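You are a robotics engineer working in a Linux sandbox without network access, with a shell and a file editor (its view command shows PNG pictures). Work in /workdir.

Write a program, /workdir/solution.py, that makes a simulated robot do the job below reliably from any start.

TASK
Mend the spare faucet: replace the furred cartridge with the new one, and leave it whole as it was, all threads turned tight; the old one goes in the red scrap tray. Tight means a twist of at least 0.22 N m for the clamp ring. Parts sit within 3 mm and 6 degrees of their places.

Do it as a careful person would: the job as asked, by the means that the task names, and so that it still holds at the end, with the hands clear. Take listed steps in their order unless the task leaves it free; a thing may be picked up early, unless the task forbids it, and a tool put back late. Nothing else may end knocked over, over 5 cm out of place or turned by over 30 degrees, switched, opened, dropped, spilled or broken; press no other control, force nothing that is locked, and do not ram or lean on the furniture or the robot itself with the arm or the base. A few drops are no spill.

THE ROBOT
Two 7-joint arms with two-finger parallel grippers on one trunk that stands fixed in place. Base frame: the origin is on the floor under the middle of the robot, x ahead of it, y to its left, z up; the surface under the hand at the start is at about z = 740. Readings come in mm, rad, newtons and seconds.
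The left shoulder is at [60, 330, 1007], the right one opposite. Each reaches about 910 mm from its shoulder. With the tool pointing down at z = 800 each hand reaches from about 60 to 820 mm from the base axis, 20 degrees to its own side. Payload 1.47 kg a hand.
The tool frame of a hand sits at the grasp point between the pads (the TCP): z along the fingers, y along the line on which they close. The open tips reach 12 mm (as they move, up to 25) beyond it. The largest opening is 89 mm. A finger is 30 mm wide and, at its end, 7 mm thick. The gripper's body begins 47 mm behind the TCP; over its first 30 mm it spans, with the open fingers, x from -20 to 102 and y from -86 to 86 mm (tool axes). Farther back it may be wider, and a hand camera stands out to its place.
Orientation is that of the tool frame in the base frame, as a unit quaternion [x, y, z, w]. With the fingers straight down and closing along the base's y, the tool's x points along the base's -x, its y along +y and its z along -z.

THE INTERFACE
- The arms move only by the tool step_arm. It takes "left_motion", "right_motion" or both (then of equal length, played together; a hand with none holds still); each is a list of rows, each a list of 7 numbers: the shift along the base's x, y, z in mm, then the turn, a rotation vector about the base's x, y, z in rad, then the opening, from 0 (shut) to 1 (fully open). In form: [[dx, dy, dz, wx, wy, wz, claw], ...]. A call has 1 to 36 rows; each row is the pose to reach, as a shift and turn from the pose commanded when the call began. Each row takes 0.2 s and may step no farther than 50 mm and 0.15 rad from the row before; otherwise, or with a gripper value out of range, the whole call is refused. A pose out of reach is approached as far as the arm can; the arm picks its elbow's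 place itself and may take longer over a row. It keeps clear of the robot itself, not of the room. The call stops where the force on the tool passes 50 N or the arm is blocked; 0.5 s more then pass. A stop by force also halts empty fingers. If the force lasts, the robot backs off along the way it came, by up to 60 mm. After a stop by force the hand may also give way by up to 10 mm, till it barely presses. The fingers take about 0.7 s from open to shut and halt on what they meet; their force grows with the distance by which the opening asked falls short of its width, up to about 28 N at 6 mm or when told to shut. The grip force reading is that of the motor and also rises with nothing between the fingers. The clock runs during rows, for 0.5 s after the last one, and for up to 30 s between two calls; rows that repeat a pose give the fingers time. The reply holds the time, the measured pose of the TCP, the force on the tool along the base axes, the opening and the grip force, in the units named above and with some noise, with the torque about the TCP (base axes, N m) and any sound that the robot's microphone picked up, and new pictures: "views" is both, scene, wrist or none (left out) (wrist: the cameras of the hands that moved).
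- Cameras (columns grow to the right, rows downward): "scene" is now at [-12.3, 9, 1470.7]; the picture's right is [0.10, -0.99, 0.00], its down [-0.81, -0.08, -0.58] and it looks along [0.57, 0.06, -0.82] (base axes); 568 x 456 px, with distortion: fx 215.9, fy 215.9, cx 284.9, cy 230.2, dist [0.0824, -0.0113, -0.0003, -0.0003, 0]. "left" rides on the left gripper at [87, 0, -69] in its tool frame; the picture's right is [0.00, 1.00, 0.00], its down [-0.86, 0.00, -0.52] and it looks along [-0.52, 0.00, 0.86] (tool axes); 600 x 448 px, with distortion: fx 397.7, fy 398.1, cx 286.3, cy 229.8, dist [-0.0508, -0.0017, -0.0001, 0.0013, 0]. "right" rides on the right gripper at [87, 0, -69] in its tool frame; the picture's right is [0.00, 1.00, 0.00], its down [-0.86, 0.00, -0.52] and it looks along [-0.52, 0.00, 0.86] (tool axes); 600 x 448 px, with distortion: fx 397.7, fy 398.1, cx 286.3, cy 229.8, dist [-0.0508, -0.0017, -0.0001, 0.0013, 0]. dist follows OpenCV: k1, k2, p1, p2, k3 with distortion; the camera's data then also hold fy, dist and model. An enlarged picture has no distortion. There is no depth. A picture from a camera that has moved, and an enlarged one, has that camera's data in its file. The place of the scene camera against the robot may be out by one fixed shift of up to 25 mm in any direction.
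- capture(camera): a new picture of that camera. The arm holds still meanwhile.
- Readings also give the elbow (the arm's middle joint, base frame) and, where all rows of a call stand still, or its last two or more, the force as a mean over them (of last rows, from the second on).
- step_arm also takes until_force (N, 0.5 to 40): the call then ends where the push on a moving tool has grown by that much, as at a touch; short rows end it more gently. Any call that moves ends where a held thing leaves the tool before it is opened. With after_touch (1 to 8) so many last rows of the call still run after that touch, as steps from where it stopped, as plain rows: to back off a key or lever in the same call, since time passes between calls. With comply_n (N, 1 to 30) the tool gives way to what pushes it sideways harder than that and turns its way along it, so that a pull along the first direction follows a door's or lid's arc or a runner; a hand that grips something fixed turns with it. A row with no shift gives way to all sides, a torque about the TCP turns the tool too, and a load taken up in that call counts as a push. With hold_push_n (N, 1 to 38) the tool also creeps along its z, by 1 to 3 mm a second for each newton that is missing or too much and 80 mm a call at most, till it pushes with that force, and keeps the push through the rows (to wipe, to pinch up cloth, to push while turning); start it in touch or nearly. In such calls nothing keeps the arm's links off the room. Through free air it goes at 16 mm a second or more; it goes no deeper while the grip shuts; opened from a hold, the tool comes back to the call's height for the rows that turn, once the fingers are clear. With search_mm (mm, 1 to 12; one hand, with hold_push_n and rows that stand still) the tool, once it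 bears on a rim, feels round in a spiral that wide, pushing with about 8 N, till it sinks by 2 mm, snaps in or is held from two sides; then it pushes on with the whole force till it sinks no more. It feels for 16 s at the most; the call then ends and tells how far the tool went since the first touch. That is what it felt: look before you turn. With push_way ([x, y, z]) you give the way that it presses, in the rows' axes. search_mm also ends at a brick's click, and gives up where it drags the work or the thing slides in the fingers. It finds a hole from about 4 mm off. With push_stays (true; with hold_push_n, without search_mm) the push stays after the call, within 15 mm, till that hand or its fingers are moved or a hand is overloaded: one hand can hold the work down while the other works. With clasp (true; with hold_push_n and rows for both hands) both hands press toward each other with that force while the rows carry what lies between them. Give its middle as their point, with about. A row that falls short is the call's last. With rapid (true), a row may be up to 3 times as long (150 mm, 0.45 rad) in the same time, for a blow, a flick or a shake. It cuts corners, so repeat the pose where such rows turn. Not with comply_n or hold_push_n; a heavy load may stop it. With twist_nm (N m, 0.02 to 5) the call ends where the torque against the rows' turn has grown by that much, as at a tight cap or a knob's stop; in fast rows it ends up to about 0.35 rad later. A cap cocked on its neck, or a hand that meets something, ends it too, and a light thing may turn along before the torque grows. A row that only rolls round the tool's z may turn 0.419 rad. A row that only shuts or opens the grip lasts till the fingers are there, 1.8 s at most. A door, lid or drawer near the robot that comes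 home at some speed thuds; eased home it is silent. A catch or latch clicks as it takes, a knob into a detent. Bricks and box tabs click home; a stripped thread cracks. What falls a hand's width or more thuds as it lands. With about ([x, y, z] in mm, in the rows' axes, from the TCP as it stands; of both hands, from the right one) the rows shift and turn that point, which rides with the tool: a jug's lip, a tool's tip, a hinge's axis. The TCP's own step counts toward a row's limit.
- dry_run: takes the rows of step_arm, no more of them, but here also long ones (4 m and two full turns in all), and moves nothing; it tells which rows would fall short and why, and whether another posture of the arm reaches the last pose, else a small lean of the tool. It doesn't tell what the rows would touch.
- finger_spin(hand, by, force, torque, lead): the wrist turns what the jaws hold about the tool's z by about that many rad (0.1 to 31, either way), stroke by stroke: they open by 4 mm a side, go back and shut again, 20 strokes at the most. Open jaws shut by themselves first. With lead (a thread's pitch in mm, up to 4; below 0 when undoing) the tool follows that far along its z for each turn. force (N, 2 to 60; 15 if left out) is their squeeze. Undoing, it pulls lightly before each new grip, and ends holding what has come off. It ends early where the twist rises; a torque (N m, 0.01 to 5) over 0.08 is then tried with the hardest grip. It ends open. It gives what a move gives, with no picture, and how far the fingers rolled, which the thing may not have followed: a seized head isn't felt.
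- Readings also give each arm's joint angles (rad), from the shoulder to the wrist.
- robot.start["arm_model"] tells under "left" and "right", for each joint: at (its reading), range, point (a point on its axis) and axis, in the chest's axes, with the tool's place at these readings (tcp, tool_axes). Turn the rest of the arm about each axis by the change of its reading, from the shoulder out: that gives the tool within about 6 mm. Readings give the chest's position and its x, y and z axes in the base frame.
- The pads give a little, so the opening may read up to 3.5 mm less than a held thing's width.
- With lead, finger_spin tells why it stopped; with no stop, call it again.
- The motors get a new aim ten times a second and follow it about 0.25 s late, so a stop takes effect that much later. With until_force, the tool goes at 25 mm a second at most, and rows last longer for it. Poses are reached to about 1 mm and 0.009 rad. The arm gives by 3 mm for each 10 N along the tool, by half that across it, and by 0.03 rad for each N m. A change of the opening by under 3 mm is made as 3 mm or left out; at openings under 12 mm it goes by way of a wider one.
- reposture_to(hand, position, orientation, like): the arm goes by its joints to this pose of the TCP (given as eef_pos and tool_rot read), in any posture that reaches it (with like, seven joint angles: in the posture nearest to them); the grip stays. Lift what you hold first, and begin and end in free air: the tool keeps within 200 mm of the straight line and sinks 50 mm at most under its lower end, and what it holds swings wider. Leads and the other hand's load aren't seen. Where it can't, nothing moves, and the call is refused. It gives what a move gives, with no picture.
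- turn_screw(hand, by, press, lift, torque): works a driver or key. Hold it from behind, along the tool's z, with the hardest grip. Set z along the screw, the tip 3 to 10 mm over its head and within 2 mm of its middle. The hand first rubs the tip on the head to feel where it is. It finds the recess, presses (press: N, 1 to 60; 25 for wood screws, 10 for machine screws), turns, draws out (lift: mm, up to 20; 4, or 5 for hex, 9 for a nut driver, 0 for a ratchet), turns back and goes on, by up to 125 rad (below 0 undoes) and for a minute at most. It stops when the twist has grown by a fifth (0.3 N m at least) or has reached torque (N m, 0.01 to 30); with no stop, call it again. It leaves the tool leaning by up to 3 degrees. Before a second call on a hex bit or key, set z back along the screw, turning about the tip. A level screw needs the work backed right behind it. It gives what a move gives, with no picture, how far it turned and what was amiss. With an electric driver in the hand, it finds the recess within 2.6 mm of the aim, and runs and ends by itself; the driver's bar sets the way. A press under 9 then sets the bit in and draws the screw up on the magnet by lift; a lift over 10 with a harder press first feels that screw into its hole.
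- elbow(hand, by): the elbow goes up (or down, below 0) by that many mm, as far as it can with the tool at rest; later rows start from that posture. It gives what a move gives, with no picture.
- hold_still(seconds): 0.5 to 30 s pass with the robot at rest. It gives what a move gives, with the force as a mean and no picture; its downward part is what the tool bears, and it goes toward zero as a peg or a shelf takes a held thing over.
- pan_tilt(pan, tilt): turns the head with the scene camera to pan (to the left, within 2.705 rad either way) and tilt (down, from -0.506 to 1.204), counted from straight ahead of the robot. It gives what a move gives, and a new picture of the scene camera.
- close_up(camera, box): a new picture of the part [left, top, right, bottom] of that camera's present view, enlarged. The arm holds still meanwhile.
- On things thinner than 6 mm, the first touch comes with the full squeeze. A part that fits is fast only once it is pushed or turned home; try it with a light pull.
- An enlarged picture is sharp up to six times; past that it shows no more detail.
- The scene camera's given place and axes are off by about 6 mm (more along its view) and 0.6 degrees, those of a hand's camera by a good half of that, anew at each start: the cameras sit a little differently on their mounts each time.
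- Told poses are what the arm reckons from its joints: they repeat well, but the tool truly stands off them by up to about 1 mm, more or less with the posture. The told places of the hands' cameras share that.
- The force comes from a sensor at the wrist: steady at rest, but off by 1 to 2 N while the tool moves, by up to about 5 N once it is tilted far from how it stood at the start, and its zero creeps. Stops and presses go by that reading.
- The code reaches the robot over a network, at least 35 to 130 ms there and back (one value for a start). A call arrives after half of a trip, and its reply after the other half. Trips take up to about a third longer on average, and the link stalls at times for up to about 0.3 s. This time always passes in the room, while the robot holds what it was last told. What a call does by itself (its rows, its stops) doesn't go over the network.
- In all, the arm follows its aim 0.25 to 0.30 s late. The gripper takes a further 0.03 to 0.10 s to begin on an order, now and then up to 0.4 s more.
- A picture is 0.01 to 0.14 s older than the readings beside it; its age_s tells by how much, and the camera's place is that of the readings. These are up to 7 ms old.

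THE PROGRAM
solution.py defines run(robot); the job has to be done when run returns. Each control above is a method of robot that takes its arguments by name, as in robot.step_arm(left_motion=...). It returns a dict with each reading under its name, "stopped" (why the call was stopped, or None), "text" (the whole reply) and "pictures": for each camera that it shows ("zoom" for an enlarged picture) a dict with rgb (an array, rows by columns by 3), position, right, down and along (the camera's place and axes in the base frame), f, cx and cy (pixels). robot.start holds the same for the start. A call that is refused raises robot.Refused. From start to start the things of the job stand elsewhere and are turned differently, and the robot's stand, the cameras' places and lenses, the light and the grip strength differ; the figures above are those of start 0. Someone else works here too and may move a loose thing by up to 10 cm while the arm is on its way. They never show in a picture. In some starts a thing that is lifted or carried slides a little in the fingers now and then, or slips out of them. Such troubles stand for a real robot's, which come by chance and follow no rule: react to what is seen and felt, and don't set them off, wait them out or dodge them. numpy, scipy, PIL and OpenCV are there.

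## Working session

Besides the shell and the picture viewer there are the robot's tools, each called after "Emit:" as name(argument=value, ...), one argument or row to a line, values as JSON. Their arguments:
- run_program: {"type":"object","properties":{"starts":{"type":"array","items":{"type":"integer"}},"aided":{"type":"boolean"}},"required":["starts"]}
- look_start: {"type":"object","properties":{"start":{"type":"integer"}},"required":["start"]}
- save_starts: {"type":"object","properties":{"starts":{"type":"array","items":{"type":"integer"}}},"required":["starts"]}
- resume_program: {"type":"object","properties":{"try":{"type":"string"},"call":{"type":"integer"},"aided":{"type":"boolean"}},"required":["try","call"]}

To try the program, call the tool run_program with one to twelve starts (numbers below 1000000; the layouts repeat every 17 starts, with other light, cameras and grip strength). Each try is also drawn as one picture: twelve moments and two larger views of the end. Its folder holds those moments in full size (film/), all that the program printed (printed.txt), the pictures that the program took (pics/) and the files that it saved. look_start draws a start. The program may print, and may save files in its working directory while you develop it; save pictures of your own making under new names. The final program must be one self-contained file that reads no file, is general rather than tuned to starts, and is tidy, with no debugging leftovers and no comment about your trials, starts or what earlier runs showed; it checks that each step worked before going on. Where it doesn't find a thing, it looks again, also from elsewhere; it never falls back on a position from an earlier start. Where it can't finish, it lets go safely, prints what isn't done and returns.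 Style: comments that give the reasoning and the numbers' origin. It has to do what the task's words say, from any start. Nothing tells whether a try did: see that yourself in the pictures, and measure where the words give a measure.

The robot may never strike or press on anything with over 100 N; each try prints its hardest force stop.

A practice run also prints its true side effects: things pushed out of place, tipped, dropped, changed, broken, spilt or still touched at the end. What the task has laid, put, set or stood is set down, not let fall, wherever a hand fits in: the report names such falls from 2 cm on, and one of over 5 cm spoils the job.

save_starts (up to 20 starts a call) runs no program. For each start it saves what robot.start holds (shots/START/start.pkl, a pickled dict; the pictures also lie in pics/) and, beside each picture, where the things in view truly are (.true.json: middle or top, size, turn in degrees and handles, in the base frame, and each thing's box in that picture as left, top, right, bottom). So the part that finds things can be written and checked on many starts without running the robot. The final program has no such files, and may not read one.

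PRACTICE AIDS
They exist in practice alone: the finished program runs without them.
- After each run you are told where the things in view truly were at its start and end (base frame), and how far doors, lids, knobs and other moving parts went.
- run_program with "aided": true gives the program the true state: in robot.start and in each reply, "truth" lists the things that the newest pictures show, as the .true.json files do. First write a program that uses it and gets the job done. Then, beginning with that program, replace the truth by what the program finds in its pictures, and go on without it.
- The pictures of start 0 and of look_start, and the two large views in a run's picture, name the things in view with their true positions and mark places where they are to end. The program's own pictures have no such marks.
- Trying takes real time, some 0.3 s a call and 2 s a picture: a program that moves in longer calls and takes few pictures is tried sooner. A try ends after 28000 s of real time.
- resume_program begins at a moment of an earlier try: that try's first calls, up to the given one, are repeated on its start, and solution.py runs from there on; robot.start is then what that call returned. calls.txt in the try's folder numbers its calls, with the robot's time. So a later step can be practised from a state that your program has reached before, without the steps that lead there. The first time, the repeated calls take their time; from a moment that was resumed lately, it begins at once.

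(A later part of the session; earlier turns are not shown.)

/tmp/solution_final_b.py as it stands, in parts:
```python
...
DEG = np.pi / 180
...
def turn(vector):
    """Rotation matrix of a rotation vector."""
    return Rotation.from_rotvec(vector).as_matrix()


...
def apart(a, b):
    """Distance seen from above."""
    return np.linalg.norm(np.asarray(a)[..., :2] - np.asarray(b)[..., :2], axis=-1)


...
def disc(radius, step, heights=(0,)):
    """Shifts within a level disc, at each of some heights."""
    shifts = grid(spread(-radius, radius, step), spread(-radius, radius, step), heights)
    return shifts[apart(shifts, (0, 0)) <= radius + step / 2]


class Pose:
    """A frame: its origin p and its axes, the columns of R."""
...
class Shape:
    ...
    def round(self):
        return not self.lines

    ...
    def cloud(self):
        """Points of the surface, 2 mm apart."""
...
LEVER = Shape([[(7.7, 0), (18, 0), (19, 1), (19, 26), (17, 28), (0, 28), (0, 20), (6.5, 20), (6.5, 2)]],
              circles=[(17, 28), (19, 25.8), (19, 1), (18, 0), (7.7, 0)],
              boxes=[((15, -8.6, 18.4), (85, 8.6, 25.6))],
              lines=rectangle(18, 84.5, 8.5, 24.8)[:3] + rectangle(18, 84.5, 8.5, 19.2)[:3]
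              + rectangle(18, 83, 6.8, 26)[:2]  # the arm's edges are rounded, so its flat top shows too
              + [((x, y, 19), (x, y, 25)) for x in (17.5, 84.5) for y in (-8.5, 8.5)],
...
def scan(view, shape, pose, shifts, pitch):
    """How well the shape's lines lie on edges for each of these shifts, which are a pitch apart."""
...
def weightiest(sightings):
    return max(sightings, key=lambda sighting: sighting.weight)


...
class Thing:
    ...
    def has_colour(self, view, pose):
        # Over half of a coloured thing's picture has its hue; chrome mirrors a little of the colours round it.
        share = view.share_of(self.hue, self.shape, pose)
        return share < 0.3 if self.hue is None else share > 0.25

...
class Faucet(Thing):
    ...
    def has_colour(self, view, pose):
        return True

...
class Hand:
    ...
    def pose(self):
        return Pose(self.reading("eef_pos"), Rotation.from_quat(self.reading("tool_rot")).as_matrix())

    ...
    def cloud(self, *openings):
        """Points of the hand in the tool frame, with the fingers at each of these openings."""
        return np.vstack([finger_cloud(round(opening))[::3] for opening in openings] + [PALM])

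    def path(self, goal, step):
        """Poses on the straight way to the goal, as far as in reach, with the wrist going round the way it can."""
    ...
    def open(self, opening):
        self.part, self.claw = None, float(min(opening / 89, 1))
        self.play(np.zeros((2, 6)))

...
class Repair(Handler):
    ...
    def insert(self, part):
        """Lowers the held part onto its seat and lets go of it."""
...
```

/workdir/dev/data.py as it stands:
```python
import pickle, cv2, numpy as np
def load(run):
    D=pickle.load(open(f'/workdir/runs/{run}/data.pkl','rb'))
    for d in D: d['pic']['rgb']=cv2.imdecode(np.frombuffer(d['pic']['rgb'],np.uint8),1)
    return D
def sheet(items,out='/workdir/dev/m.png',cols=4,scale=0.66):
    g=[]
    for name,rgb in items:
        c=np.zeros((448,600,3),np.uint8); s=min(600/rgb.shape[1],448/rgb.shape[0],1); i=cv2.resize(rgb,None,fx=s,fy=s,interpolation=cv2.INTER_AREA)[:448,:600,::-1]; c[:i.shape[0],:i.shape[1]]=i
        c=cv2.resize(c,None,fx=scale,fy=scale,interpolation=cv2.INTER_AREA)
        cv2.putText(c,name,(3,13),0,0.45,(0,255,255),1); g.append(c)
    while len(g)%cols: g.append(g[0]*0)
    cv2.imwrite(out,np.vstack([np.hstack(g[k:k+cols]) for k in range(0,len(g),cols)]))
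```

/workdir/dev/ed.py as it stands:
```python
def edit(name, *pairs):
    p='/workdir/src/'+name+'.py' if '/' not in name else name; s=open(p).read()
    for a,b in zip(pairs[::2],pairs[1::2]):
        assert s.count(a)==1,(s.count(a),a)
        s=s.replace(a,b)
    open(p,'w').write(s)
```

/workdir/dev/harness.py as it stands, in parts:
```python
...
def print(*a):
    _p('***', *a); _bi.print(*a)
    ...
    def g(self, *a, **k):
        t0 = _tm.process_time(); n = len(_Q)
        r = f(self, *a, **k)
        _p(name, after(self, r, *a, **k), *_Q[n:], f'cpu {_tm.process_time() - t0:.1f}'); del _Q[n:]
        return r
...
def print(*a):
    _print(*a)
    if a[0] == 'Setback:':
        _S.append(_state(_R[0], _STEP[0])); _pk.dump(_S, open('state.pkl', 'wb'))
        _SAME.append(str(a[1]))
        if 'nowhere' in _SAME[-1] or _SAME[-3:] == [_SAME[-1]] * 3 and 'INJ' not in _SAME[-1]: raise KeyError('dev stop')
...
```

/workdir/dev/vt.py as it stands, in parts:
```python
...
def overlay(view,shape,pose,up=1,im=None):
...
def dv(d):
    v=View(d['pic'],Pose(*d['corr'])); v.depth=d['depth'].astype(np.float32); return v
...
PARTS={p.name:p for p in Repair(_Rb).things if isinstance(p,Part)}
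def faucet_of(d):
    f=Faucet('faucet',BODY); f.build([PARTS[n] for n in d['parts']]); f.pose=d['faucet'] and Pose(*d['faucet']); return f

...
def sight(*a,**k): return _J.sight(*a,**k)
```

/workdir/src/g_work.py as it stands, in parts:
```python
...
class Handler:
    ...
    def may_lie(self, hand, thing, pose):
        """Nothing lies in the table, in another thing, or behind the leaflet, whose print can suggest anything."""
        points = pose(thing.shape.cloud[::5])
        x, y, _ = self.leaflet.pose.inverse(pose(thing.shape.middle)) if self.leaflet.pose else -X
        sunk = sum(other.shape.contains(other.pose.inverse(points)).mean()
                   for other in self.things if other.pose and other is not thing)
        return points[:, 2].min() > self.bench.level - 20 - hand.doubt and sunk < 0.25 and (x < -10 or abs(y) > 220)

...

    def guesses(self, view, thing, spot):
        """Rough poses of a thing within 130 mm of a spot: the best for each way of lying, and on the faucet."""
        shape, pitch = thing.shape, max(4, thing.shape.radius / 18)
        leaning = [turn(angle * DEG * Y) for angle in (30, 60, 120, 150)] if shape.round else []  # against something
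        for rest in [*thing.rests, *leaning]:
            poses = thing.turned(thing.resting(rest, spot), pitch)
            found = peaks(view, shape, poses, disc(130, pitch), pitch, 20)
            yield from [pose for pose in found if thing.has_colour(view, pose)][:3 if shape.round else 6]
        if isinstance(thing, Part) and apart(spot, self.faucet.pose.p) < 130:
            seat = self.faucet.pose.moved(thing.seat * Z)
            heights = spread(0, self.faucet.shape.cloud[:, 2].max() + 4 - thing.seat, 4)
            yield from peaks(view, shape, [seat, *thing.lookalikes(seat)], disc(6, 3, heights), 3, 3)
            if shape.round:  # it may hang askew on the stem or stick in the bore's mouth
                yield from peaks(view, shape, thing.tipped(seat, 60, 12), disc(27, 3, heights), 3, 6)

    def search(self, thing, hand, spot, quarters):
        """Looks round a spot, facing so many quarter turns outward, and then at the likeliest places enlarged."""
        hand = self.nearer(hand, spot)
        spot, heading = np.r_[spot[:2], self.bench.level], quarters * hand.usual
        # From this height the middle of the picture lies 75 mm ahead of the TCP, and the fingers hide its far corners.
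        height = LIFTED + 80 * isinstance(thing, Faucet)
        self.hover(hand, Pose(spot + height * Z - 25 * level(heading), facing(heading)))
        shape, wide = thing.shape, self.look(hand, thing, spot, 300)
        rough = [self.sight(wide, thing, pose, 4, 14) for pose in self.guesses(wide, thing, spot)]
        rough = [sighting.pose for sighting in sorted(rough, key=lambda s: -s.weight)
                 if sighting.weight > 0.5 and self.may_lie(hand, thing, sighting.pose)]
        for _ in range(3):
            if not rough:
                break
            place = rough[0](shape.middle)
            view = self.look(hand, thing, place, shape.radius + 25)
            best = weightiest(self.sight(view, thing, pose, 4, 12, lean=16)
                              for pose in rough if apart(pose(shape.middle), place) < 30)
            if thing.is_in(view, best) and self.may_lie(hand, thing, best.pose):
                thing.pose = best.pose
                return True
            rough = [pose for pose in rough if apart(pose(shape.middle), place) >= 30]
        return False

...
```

```bash
cd /workdir; cat > dev/t53.py <<'E'
exec(open('/workdir/dev/vt.py').read())
D=pickle.load(open('/workdir/runs/055_start81012/data.pkl','rb'))
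j=Repair(_Rb); j.bench.level=739.6; j.faucet.pose=Pose((482.2,-3.5,739.6),turn(-95*DEG*Z)); j.leaflet.pose=Pose((672,24,739.6),turn(-7.5*DEG*Z)); j.right.doubt=0
true=[d for d in D if d['tag']=='confirm' and d['name']=='lever' and 900<d['t']<920][-1]['prior']; true=Pose(*true); g=[]
for d in D:
    if d['tag']=='search' and d['t']<1100 and abs(d['pic']['f']-398)<30 and d['point'][0]>700:
        if isinstance(d['pic']['rgb'],bytes): d['pic']['rgb']=cv2.imdecode(np.frombuffer(d['pic']['rgb'],np.uint8),1)
        v=dv(d); G=list(j.guesses(v,j.lever,d['point']))
        e=[np.linalg.norm(p(LEVER.cloud[::50])-true(LEVER.cloud[::50]),axis=1).mean() for p in G]
        S=[j.sight(v,j.lever,p,4,14) for p in G]; k=int(np.argmin(e)); st=j.sight(v,j.lever,true,4,14)
        print(round(d['t']),'nearest guess',k,round(e[k]),'w',round(S[k].weight,1),'true w',round(st.weight,1),'may',j.may_lie(j.right,j.lever,st.pose),'best',sorted([(round(float(s.weight),1),round(x)) for s,x in zip(S,e)])[::-1][:4], 'scan true',scan(v,LEVER,true,disc(3,1),4).max().round(1),'guess',np.round([scan(v,LEVER,p,np.zeros((1,3)),4)[0] for p in G[12:24]],1))
        g.append(overlay(v,LEVER,st.pose)[...,::-1])
while len(g)%3: g.append(g[0]*0)
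cv2.imwrite('dev/m.png',np.vstack([np.hstack(g[k:k+3]) for k in range(0,len(g),3)]))
E
python dev/t53.py
```

```text
794 nearest guess 12 12 w 3.0 true w 4.0 may True best [(3.0, 12), (2.4, 56), (2.2, 33), (1.9, 91)] scan true 0.4 guess [0.5 0.5 0.5 0.2 0.4 0.3 0.5 0.4 0.4 0.1 0.5 0.4]
816 nearest guess 13 16 w 0.8 true w 2.4 may True best [(1.6, 88), (0.8, 16), (0.4, 51), (0.3, 73)] scan true 0.5 guess [0.2 0.6 0.5 0.2 0.3 0.3 0.3 0.7 0.6 0.4 0.4 0.5]
877 nearest guess 12 10 w 1.3 true w 3.1 may True best [(2.0, 59), (1.6, 59), (1.4, 43), (1.3, 10)] scan true 0.3 guess [0.8 0.1 0.2 0.3 0.3 0.5 0.6 0.4 0.3 0.2 0.1 0.5]
895 nearest guess 12 10 w 2.1 true w 2.5 may True best [(5.3, 33), (3.2, 90), (2.1, 10), (0.6, 73)] scan true 0.4 guess [0.4 0.4 0.4 0.1 0.2 0.2 0.4 0.5 0.3 0.3 0.1 0.3]
992 nearest guess 12 8 w 3.9 true w 0.4 may True best [(3.9, 8), (2.1, 30), (1.1, 48), (1.0, 56)] scan true 0.5 guess [ 0.4  0.2  0.2  0.5 -0.1  0.5  0.6  0.3  0.5  0.4  0.5  0.3]
1014 nearest guess 12 10 w 0.1 true w 3.9 may True best [(0.4, 40), (0.1, 53), (0.1, 10), (0.0, 44)] scan true 0.6 guess [0.5 0.5 0.4 0.3 0.5 0.5 0.4 0.3 0.4 0.2 0.3 0.3]
1080 nearest guess 15 8 w 0.8 true w 0.4 may True best [(3.0, 44), (2.8, 43), (1.9, 29), (1.7, 57)] scan true 0.2 guess [0.1 0.4 0.4 0.6 0.  0.4 0.6 0.3 0.5 0.4 0.5 0.5]
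1098 nearest guess 12 1 w 0.8 true w 1.7 may True best [(2.6, 24), (1.1, 94), (0.8, 1), (0.2, 80)] scan true 0.5 guess [0.3 0.4 0.5 0.3 0.4 0.6 0.4 0.3 0.4 0.4 0.5 0.1]
```

View /workdir/dev/m.png

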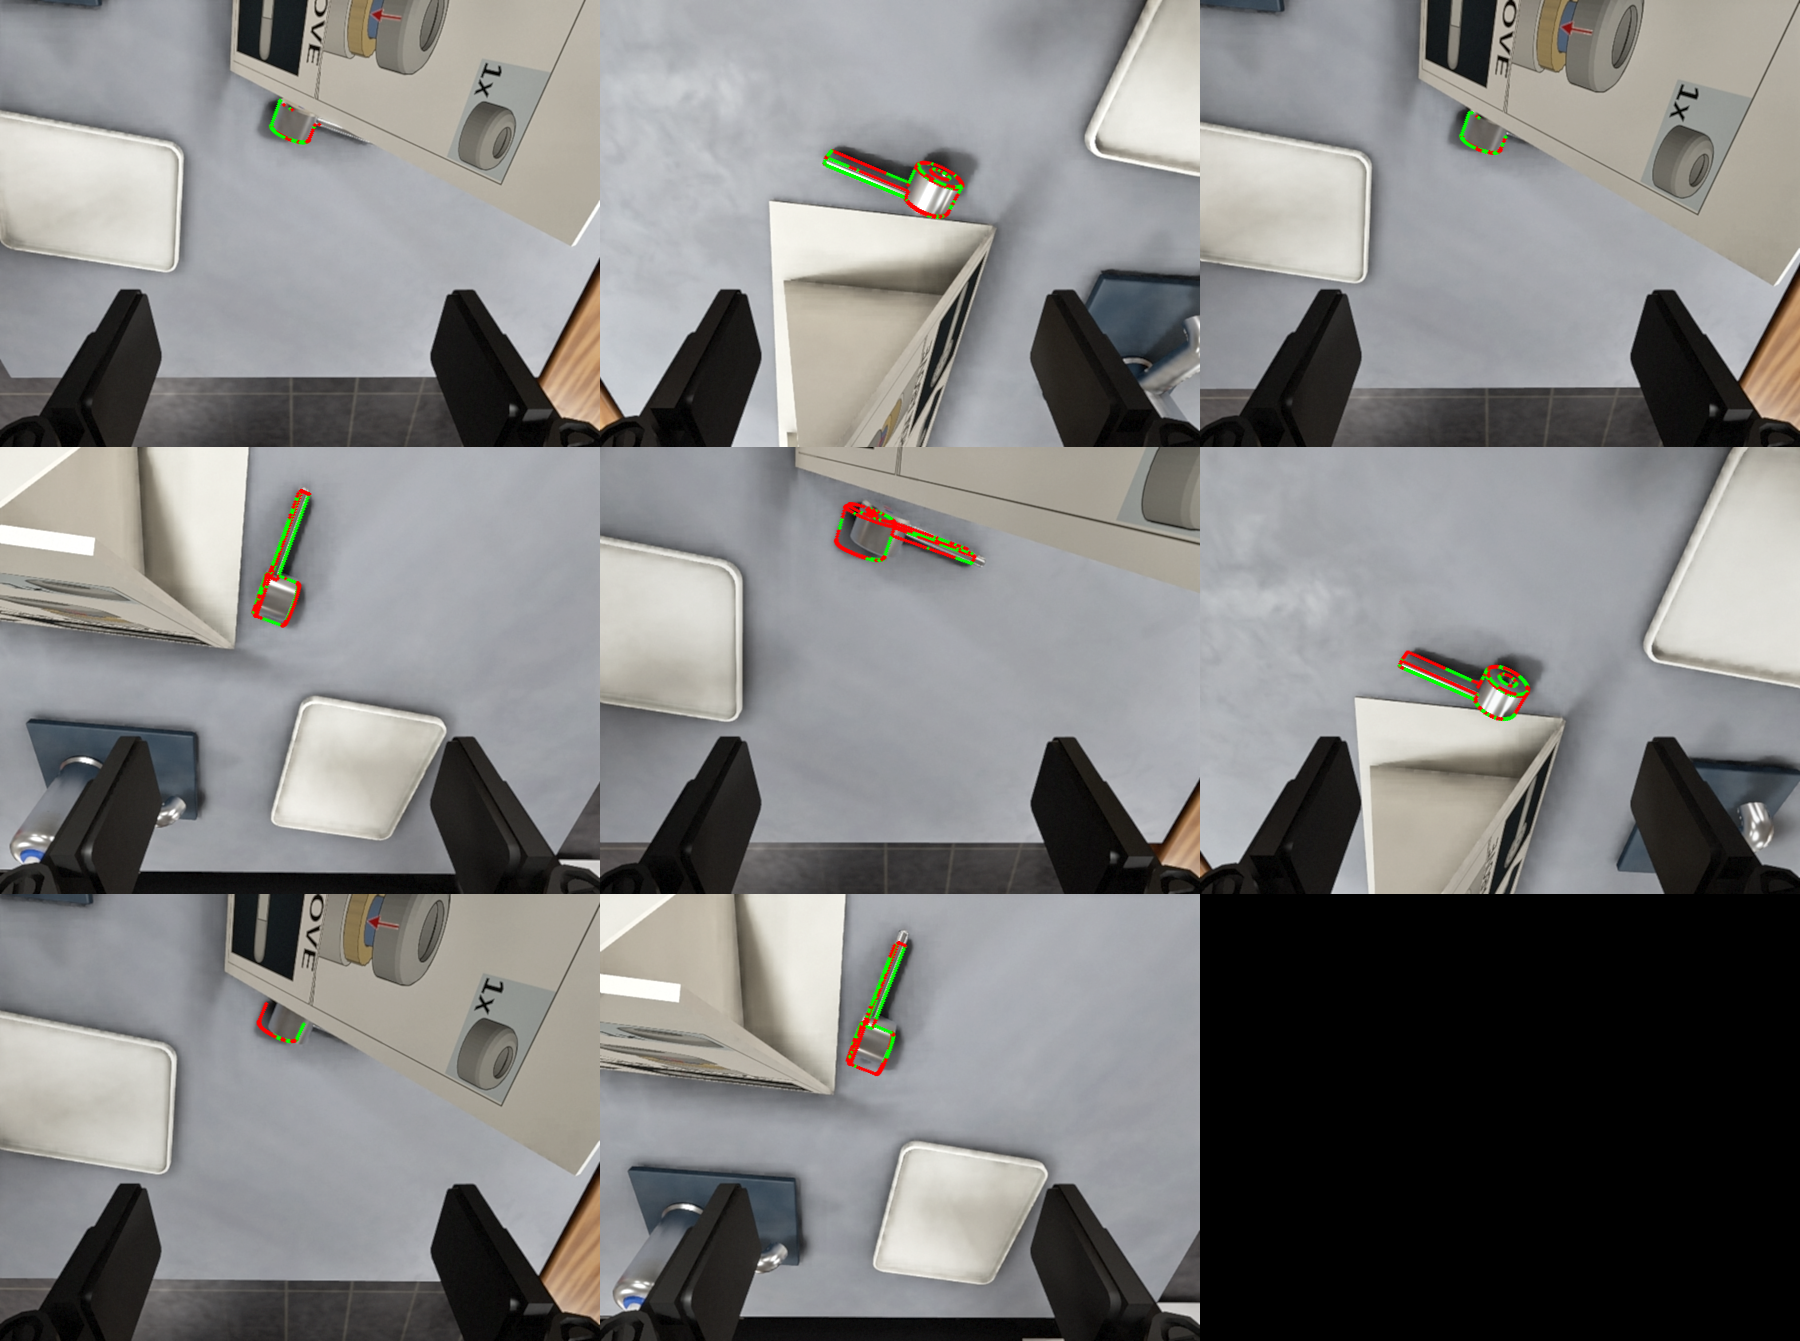

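```bash
cd /workdir; cat dev/data.py | head -30; python - <<'E'
import sys; sys.path.insert(0,'dev'); from ed import edit
edit('g_work','''    def guesses(self, view, thing, spot):
        """Rough poses of a thing within 130 mm of a spot: the best for each way of lying, and on the faucet."""
        shape, pitch = thing.shape, max(4, thing.shape.radius / 18)
''','''    def guesses(self, view, thing, spot, radius, pitch):
        """Rough poses of a thing near a spot: the best for each way of lying, and on the faucet."""
        shape, pitch = thing.shape, max(pitch, thing.shape.radius / 18)
''','disc(130, pitch)','disc(radius, pitch)','self.faucet.pose.p) < 130:','self.faucet.pose.p) < radius + 30:',
'self.guesses(wide, thing, spot)','self.guesses(wide, thing, spot, 130, 4)')
E
cat > dev/t54.py <<'E'
exec(open('/workdir/dev/vt.py').read())
import sys,time,os
j=Repair(_Rb); j.bench.level=740; j.right.doubt=0; j.leaflet.pose=None
files=sorted(glob.glob('/workdir/runs/0[345]*/data.pkl')); files=[f for f in files if int(f.split('/')[3][:3])>=33][int(sys.argv[1])::2]
for f in files:
    D=pickle.load(open(f,'rb')); c=0
    for i,d in enumerate(D):
        if d['tag']!='search' or d['name'] not in ('lever','dome cover') or d['pic']['f']<450: continue
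        t=d['truth'].get({'lever':'faucet lever'}.get(d['name'],d['name']))
        if not t: continue
        if isinstance(d['pic']['rgb'],bytes): d['pic']['rgb']=cv2.imdecode(np.frombuffer(d['pic']['rgb'],np.uint8),1)
        v=dv(d); part=PARTS[d['name']]; j.faucet=faucet_of(d); j.things=[j.faucet]; t0=time.time()
        spot=np.r_[d['point'][:2],740]
        S=[j.sight(v,part,p,4,12) for p in j.guesses(v,part,spot,30,3)]
        S=[s for s in S if j.may_lie(j.right,part,s.pose) and part.has_colour(v,s.pose)]
        nxt=D[i+1]['tag'] if i+1<len(D) else ''
        b=weightiest(S) if S else None
        print(f.split('/')[3],round(d['t']),d['name'][:5],'tilt',t['tilt'],'off',round(float(apart(spot,t['centre']))),'old','OK' if nxt=='confirm' else '--','new',b and (round(float(b.weight),1),round(float(np.linalg.norm(b.pose(part.shape.middle)-t['centre'])))),f'{time.time()-t0:.0f}s',flush=True)
E
OMP_NUM_THREADS=1 timeout 560 python dev/t54.py 0 > dev/o1.txt 2>&1 & OMP_NUM_THREADS=1 timeout 560 python dev/t54.py 1 > dev/o2.txt 2>&1; wait; cat dev/o1.txt dev/o2.txt
```

```text
import pickle, cv2, numpy as np
def load(run):
    D=pickle.load(open(f'/workdir/runs/{run}/data.pkl','rb'))
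    for d in D: d['pic']['rgb']=cv2.imdecode(np.frombuffer(d['pic']['rgb'],np.uint8),1)
    return D
def sheet(items,out='/workdir/dev/m.png',cols=4,scale=0.66):
    g=[]
    for name,rgb in items:
        c=np.zeros((448,600,3),np.uint8); s=min(600/rgb.shape[1],448/rgb.shape[0],1); i=cv2.resize(rgb,None,fx=s,fy=s,interpolation=cv2.INTER_AREA)[:448,:600,::-1]; c[:i.shape[0],:i.shape[1]]=i
        c=cv2.resize(c,None,fx=scale,fy=scale,interpolation=cv2.INTER_AREA)
        cv2.putText(c,name,(3,13),0,0.45,(0,255,255),1); g.append(c)
    while len(g)%cols: g.append(g[0]*0)
    cv2.imwrite(out,np.vstack([np.hstack(g[k:k+cols]) for k in range(0,len(g),cols)]))
033_start2 908 lever tilt 89 off 4 old -- new None 10s
033_start2 908 lever tilt 89 off 197 old -- new None 10s
033_start2 908 lever tilt 89 off 79 old -- new None 11s
033_start2 923 lever tilt 89 off 2 old OK new None 10s
033_start2 1039 lever tilt 89 off 5 old -- new None 10s
033_start2 1039 lever tilt 89 off 124 old -- new None 10s
033_start2 1054 lever tilt 89 off 1 old OK new None 11s
033_start2 1093 lever tilt 89 off 262 old -- new None 11s
033_start2 1110 lever tilt 89 off 15 old OK new None 11s
033_start2 1230 lever tilt 89 off 4 old -- new None 10s
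033_start2 1245 lever tilt 89 off 2 old OK new None 11s
033_start2 1343 lever tilt 89 off 9 old OK new None 12s
033_start2 1393 lever tilt 89 off 9 old -- new None 11s
033_start2 1393 lever tilt 89 off 107 old -- new None 11s
033_start2 1409 lever tilt 89 off 7 old OK new None 10s
033_start2 1458 lever tilt 89 off 6 old -- new None 11s
033_start2 1458 lever tilt 89 off 123 old -- new None 11s
033_start2 1458 lever tilt 89 off 99 old -- new None 10s
033_start2 1471 lever tilt 89 off 2 old OK new None 10s
033_start2 1496 lever tilt 89 off 6 old OK new None 10s
033_start2 1562 lever tilt 89 off 5 old OK new None 10s
033_start2 1581 lever tilt 89 off 17 old OK new None 10s
033_start2 1620 lever tilt 89 off 468 old -- new None 9s
033_start2 1634 lever tilt 89 off 5 old OK new None 10s
033_start2 1660 lever tilt 89 off 3 old OK new None 9s
036_start2 908 lever tilt 89 off 10 old -- new None 10s
036_start2 993 lever tilt 89 off 1 old OK new None 10s
036_start2 1170 lever tilt 89 off 95 old -- new None 10s
036_start2 1197 lever tilt 89 off 7 old -- new None 10s
036_start2 1197 lever tilt 89 off 72 old -- new None 10s
036_start2 1218 lever tilt 89 off 77 old -- new None 10s
036_start2 1242 lever tilt 89 off 84 old -- new None 10s
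036_start2 1267 lever tilt 89 off 6 old OK new None 10s
037_start8 151 lever tilt 0 off 66 old OK new None 10s
037_start8 210 lever tilt 89 off 23 old -- new None 10s
037_start8 210 lever tilt 89 off 165 old -- new None 10s
037_start8 228 lever tilt 89 off 11 old OK new None 10s
038_start109 162 lever tilt 0 off 3 old OK new None 9s
039_start115 680 dome  tilt 0 off 0 old OK new None 4s
039_start115 759 dome  tilt 0 off 1 old OK new None 4s
039_start125 552 dome  tilt 0 off 1 old OK new None 4s
040_start141 544 dome  tilt 0 off 2 old OK new None 4s
045_start147 603 lever tilt 0 off 1 old OK new None 10s
055_start81012 794 lever tilt 89 off 12 old -- new None 9s
055_start81012 794 lever tilt 89 off 89 old -- new None 9s
055_start81012 816 lever tilt 89 off 24 old -- new None 10s
055_start81012 816 lever tilt 89 off 16 old -- new None 9s
055_start81012 843 lever tilt 89 off 333 old -- new None 9s
055_start81012 858 lever tilt 89 off 320 old -- new None 9s
055_start81012 858 lever tilt 89 off 344 old -- new None 10s
055_start81012 877 lever tilt 89 off 76 old -- new None 9s
055_start81012 877 lever tilt 89 off 13 old -- new None 9s
055_start81012 895 lever tilt 89 off 25 old OK new None 9s
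055_start81012 992 lever tilt 89 off 11 old -- new None 9s
055_start81012 992 lever tilt 89 off 75 old -- new None 9s
055_start81012 1042 lever tilt 89 off 234 old -- new None 9s
055_start81012 1059 lever tilt 89 off 278 old -- new None 9s
055_start81012 1059 lever tilt 89 off 324 old -- new None 10s
037_start1 186 dome  tilt 180 off 1 old OK new None 4s
037_start5 562 dome  tilt 0 off 0 old OK new None 6s
038_start102 585 lever tilt 0 off 1 old OK new None 11s
039_start114 566 dome  tilt 0 off 1 old OK new None 4s
040_start132 630 lever tilt 0 off 1 old OK new None 12s
040_start132 744 lever tilt 0 off 177 old -- new None 11s
040_start132 785 lever tilt 0 off 1 old OK new None 10s
049_start51004 198 dome  tilt 0 off 1 old OK new None 3s
049_start51004 758 lever tilt 180 off 2 old OK new None 11s
```

```bash
cd /workdir; ls; wc -l src/*.py; cat dev/build.sh; cat src/a_head.py
```

```text
dev
pics
runs
shots
solution.py
src
start0
  121 src/a_head.py
  162 src/b_shape.py
  232 src/d_view.py
  298 src/e_hand.py
   89 src/f_bench.py
  396 src/g_work.py
  263 src/h_job.py
 1561 total
cd /workdir; if [ "$1" = final ]; then cat src/*.py > solution.py; else cat src/*.py dev/harness.py $@ > solution.py; fi; python3 -c "import ast;ast.parse(open('solution.py').read())"; wc -l solution.py; python3 -m pyflakes solution.py 2>/dev/null | head
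"""Replaces the cartridge of the spare faucet.

The right hand takes off lever, dome cover, clamp ring and furred cartridge and stands them on the
table, the left hand carries the furred cartridge to the red tray, and the right hand builds the
faucet up again round the new one.

Everything is found by laying line models of the things over the edges in the hand cameras'
pictures: before each grasp, again in the fingers, and once more in its seat. A part that was
moved or has slipped is searched for; if it no longer stands upright, it is passed from the right
hand to the left in such a way that the left can stand it up.

Lengths are in mm, angles in rad, forces in N.
"""
from contextlib import suppress
from dataclasses import dataclass, field
from functools import cached_property, lru_cache, partial
from itertools import product

import cv2
import numpy as np
from scipy.optimize import least_squares
from scipy.spatial import cKDTree
from scipy.spatial.transform import Rotation

X, Y, Z = AXES = np.eye(3)
DEG = np.pi / 180


class Setback(Exception):
    """A step failed in a way that another attempt can mend."""


# ---------------------------------------------------------------------------------------- geometry

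def turn(vector):
    """Rotation matrix of a rotation vector."""
    return Rotation.from_rotvec(vector).as_matrix()


def swing(a, b):
    """Rotation vector of the least turn that takes the unit vector a to b."""
    axis = np.cross(a, b)
    return axis * np.arctan2(np.linalg.norm(axis), np.dot(a, b)) / (np.linalg.norm(axis) + 1e-12)


def wrap(angle):
    return (angle + np.pi) % (2 * np.pi) - np.pi


def level(angle):
    """Level unit vectors at these angles from x."""
    return np.stack([np.cos(angle), np.sin(angle), 0 * angle], axis=-1)


def bearing(vector):
    return np.arctan2(vector[1], vector[0])


def apart(a, b):
    """Distance seen from above."""
    return np.linalg.norm(np.asarray(a)[..., :2] - np.asarray(b)[..., :2], axis=-1)


def spread(low, high, step):
    """Evenly spaced values from low to high, at most a step apart."""
    return np.linspace(low, high, int(np.ceil((high - low) / step)) + 1)


def grid(xs, ys, zs):
    return np.stack(np.meshgrid(xs, ys, zs, indexing="ij"), axis=-1).reshape(-1, 3).astype(float)


def disc(radius, step, heights=(0,)):
    """Shifts within a level disc, at each of some heights."""
    shifts = grid(spread(-radius, radius, step), spread(-radius, radius, step), heights)
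    return shifts[apart(shifts, (0, 0)) <= radius + step / 2]


class Pose:
    """A frame: its origin p and its axes, the columns of R."""

    def __init__(self, p=(0, 0, 0), R=AXES):
        self.p, self.R = np.array(p, float), np.array(R, float)

    def __call__(self, points):
        return np.asarray(points) @ self.R.T + self.p

    def __matmul__(self, other):
        return Pose(self(other.p), self.R @ other.R)

    @property
    def inverse(self):
        return Pose(-self.p @ self.R, self.R.T)

    @property
    def yaw(self):
        return bearing(self.R[:, 0])

    @property
    def tilt(self):
        return np.arccos(np.clip(self.R[2, 2], -1, 1))

    def at_height(self, z):
        return Pose((*self.p[:2], z), self.R)

    def moved(self, shift=(0, 0, 0), spin=(0, 0, 0), about=(0, 0, 0)):
        """Shifted along the outer frame's axes and turned about them, round a point of its own."""
        R = turn(spin) @ self.R
        return Pose(self(about) - R @ about + shift, R)


def facing(heading):
    """Tool axes with the fingers down and the camera looking along the heading."""
    return turn(heading * Z) @ np.diag([-1.0, 1.0, -1.0])


def attitude(R):
    """Splits tool axes into a heading and the rotation vector that then tips the fingers from straight down."""
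    tip = swing(-Z, R[:, 2])
    return bearing(-turn(-tip) @ R[:, 0]), tip
```

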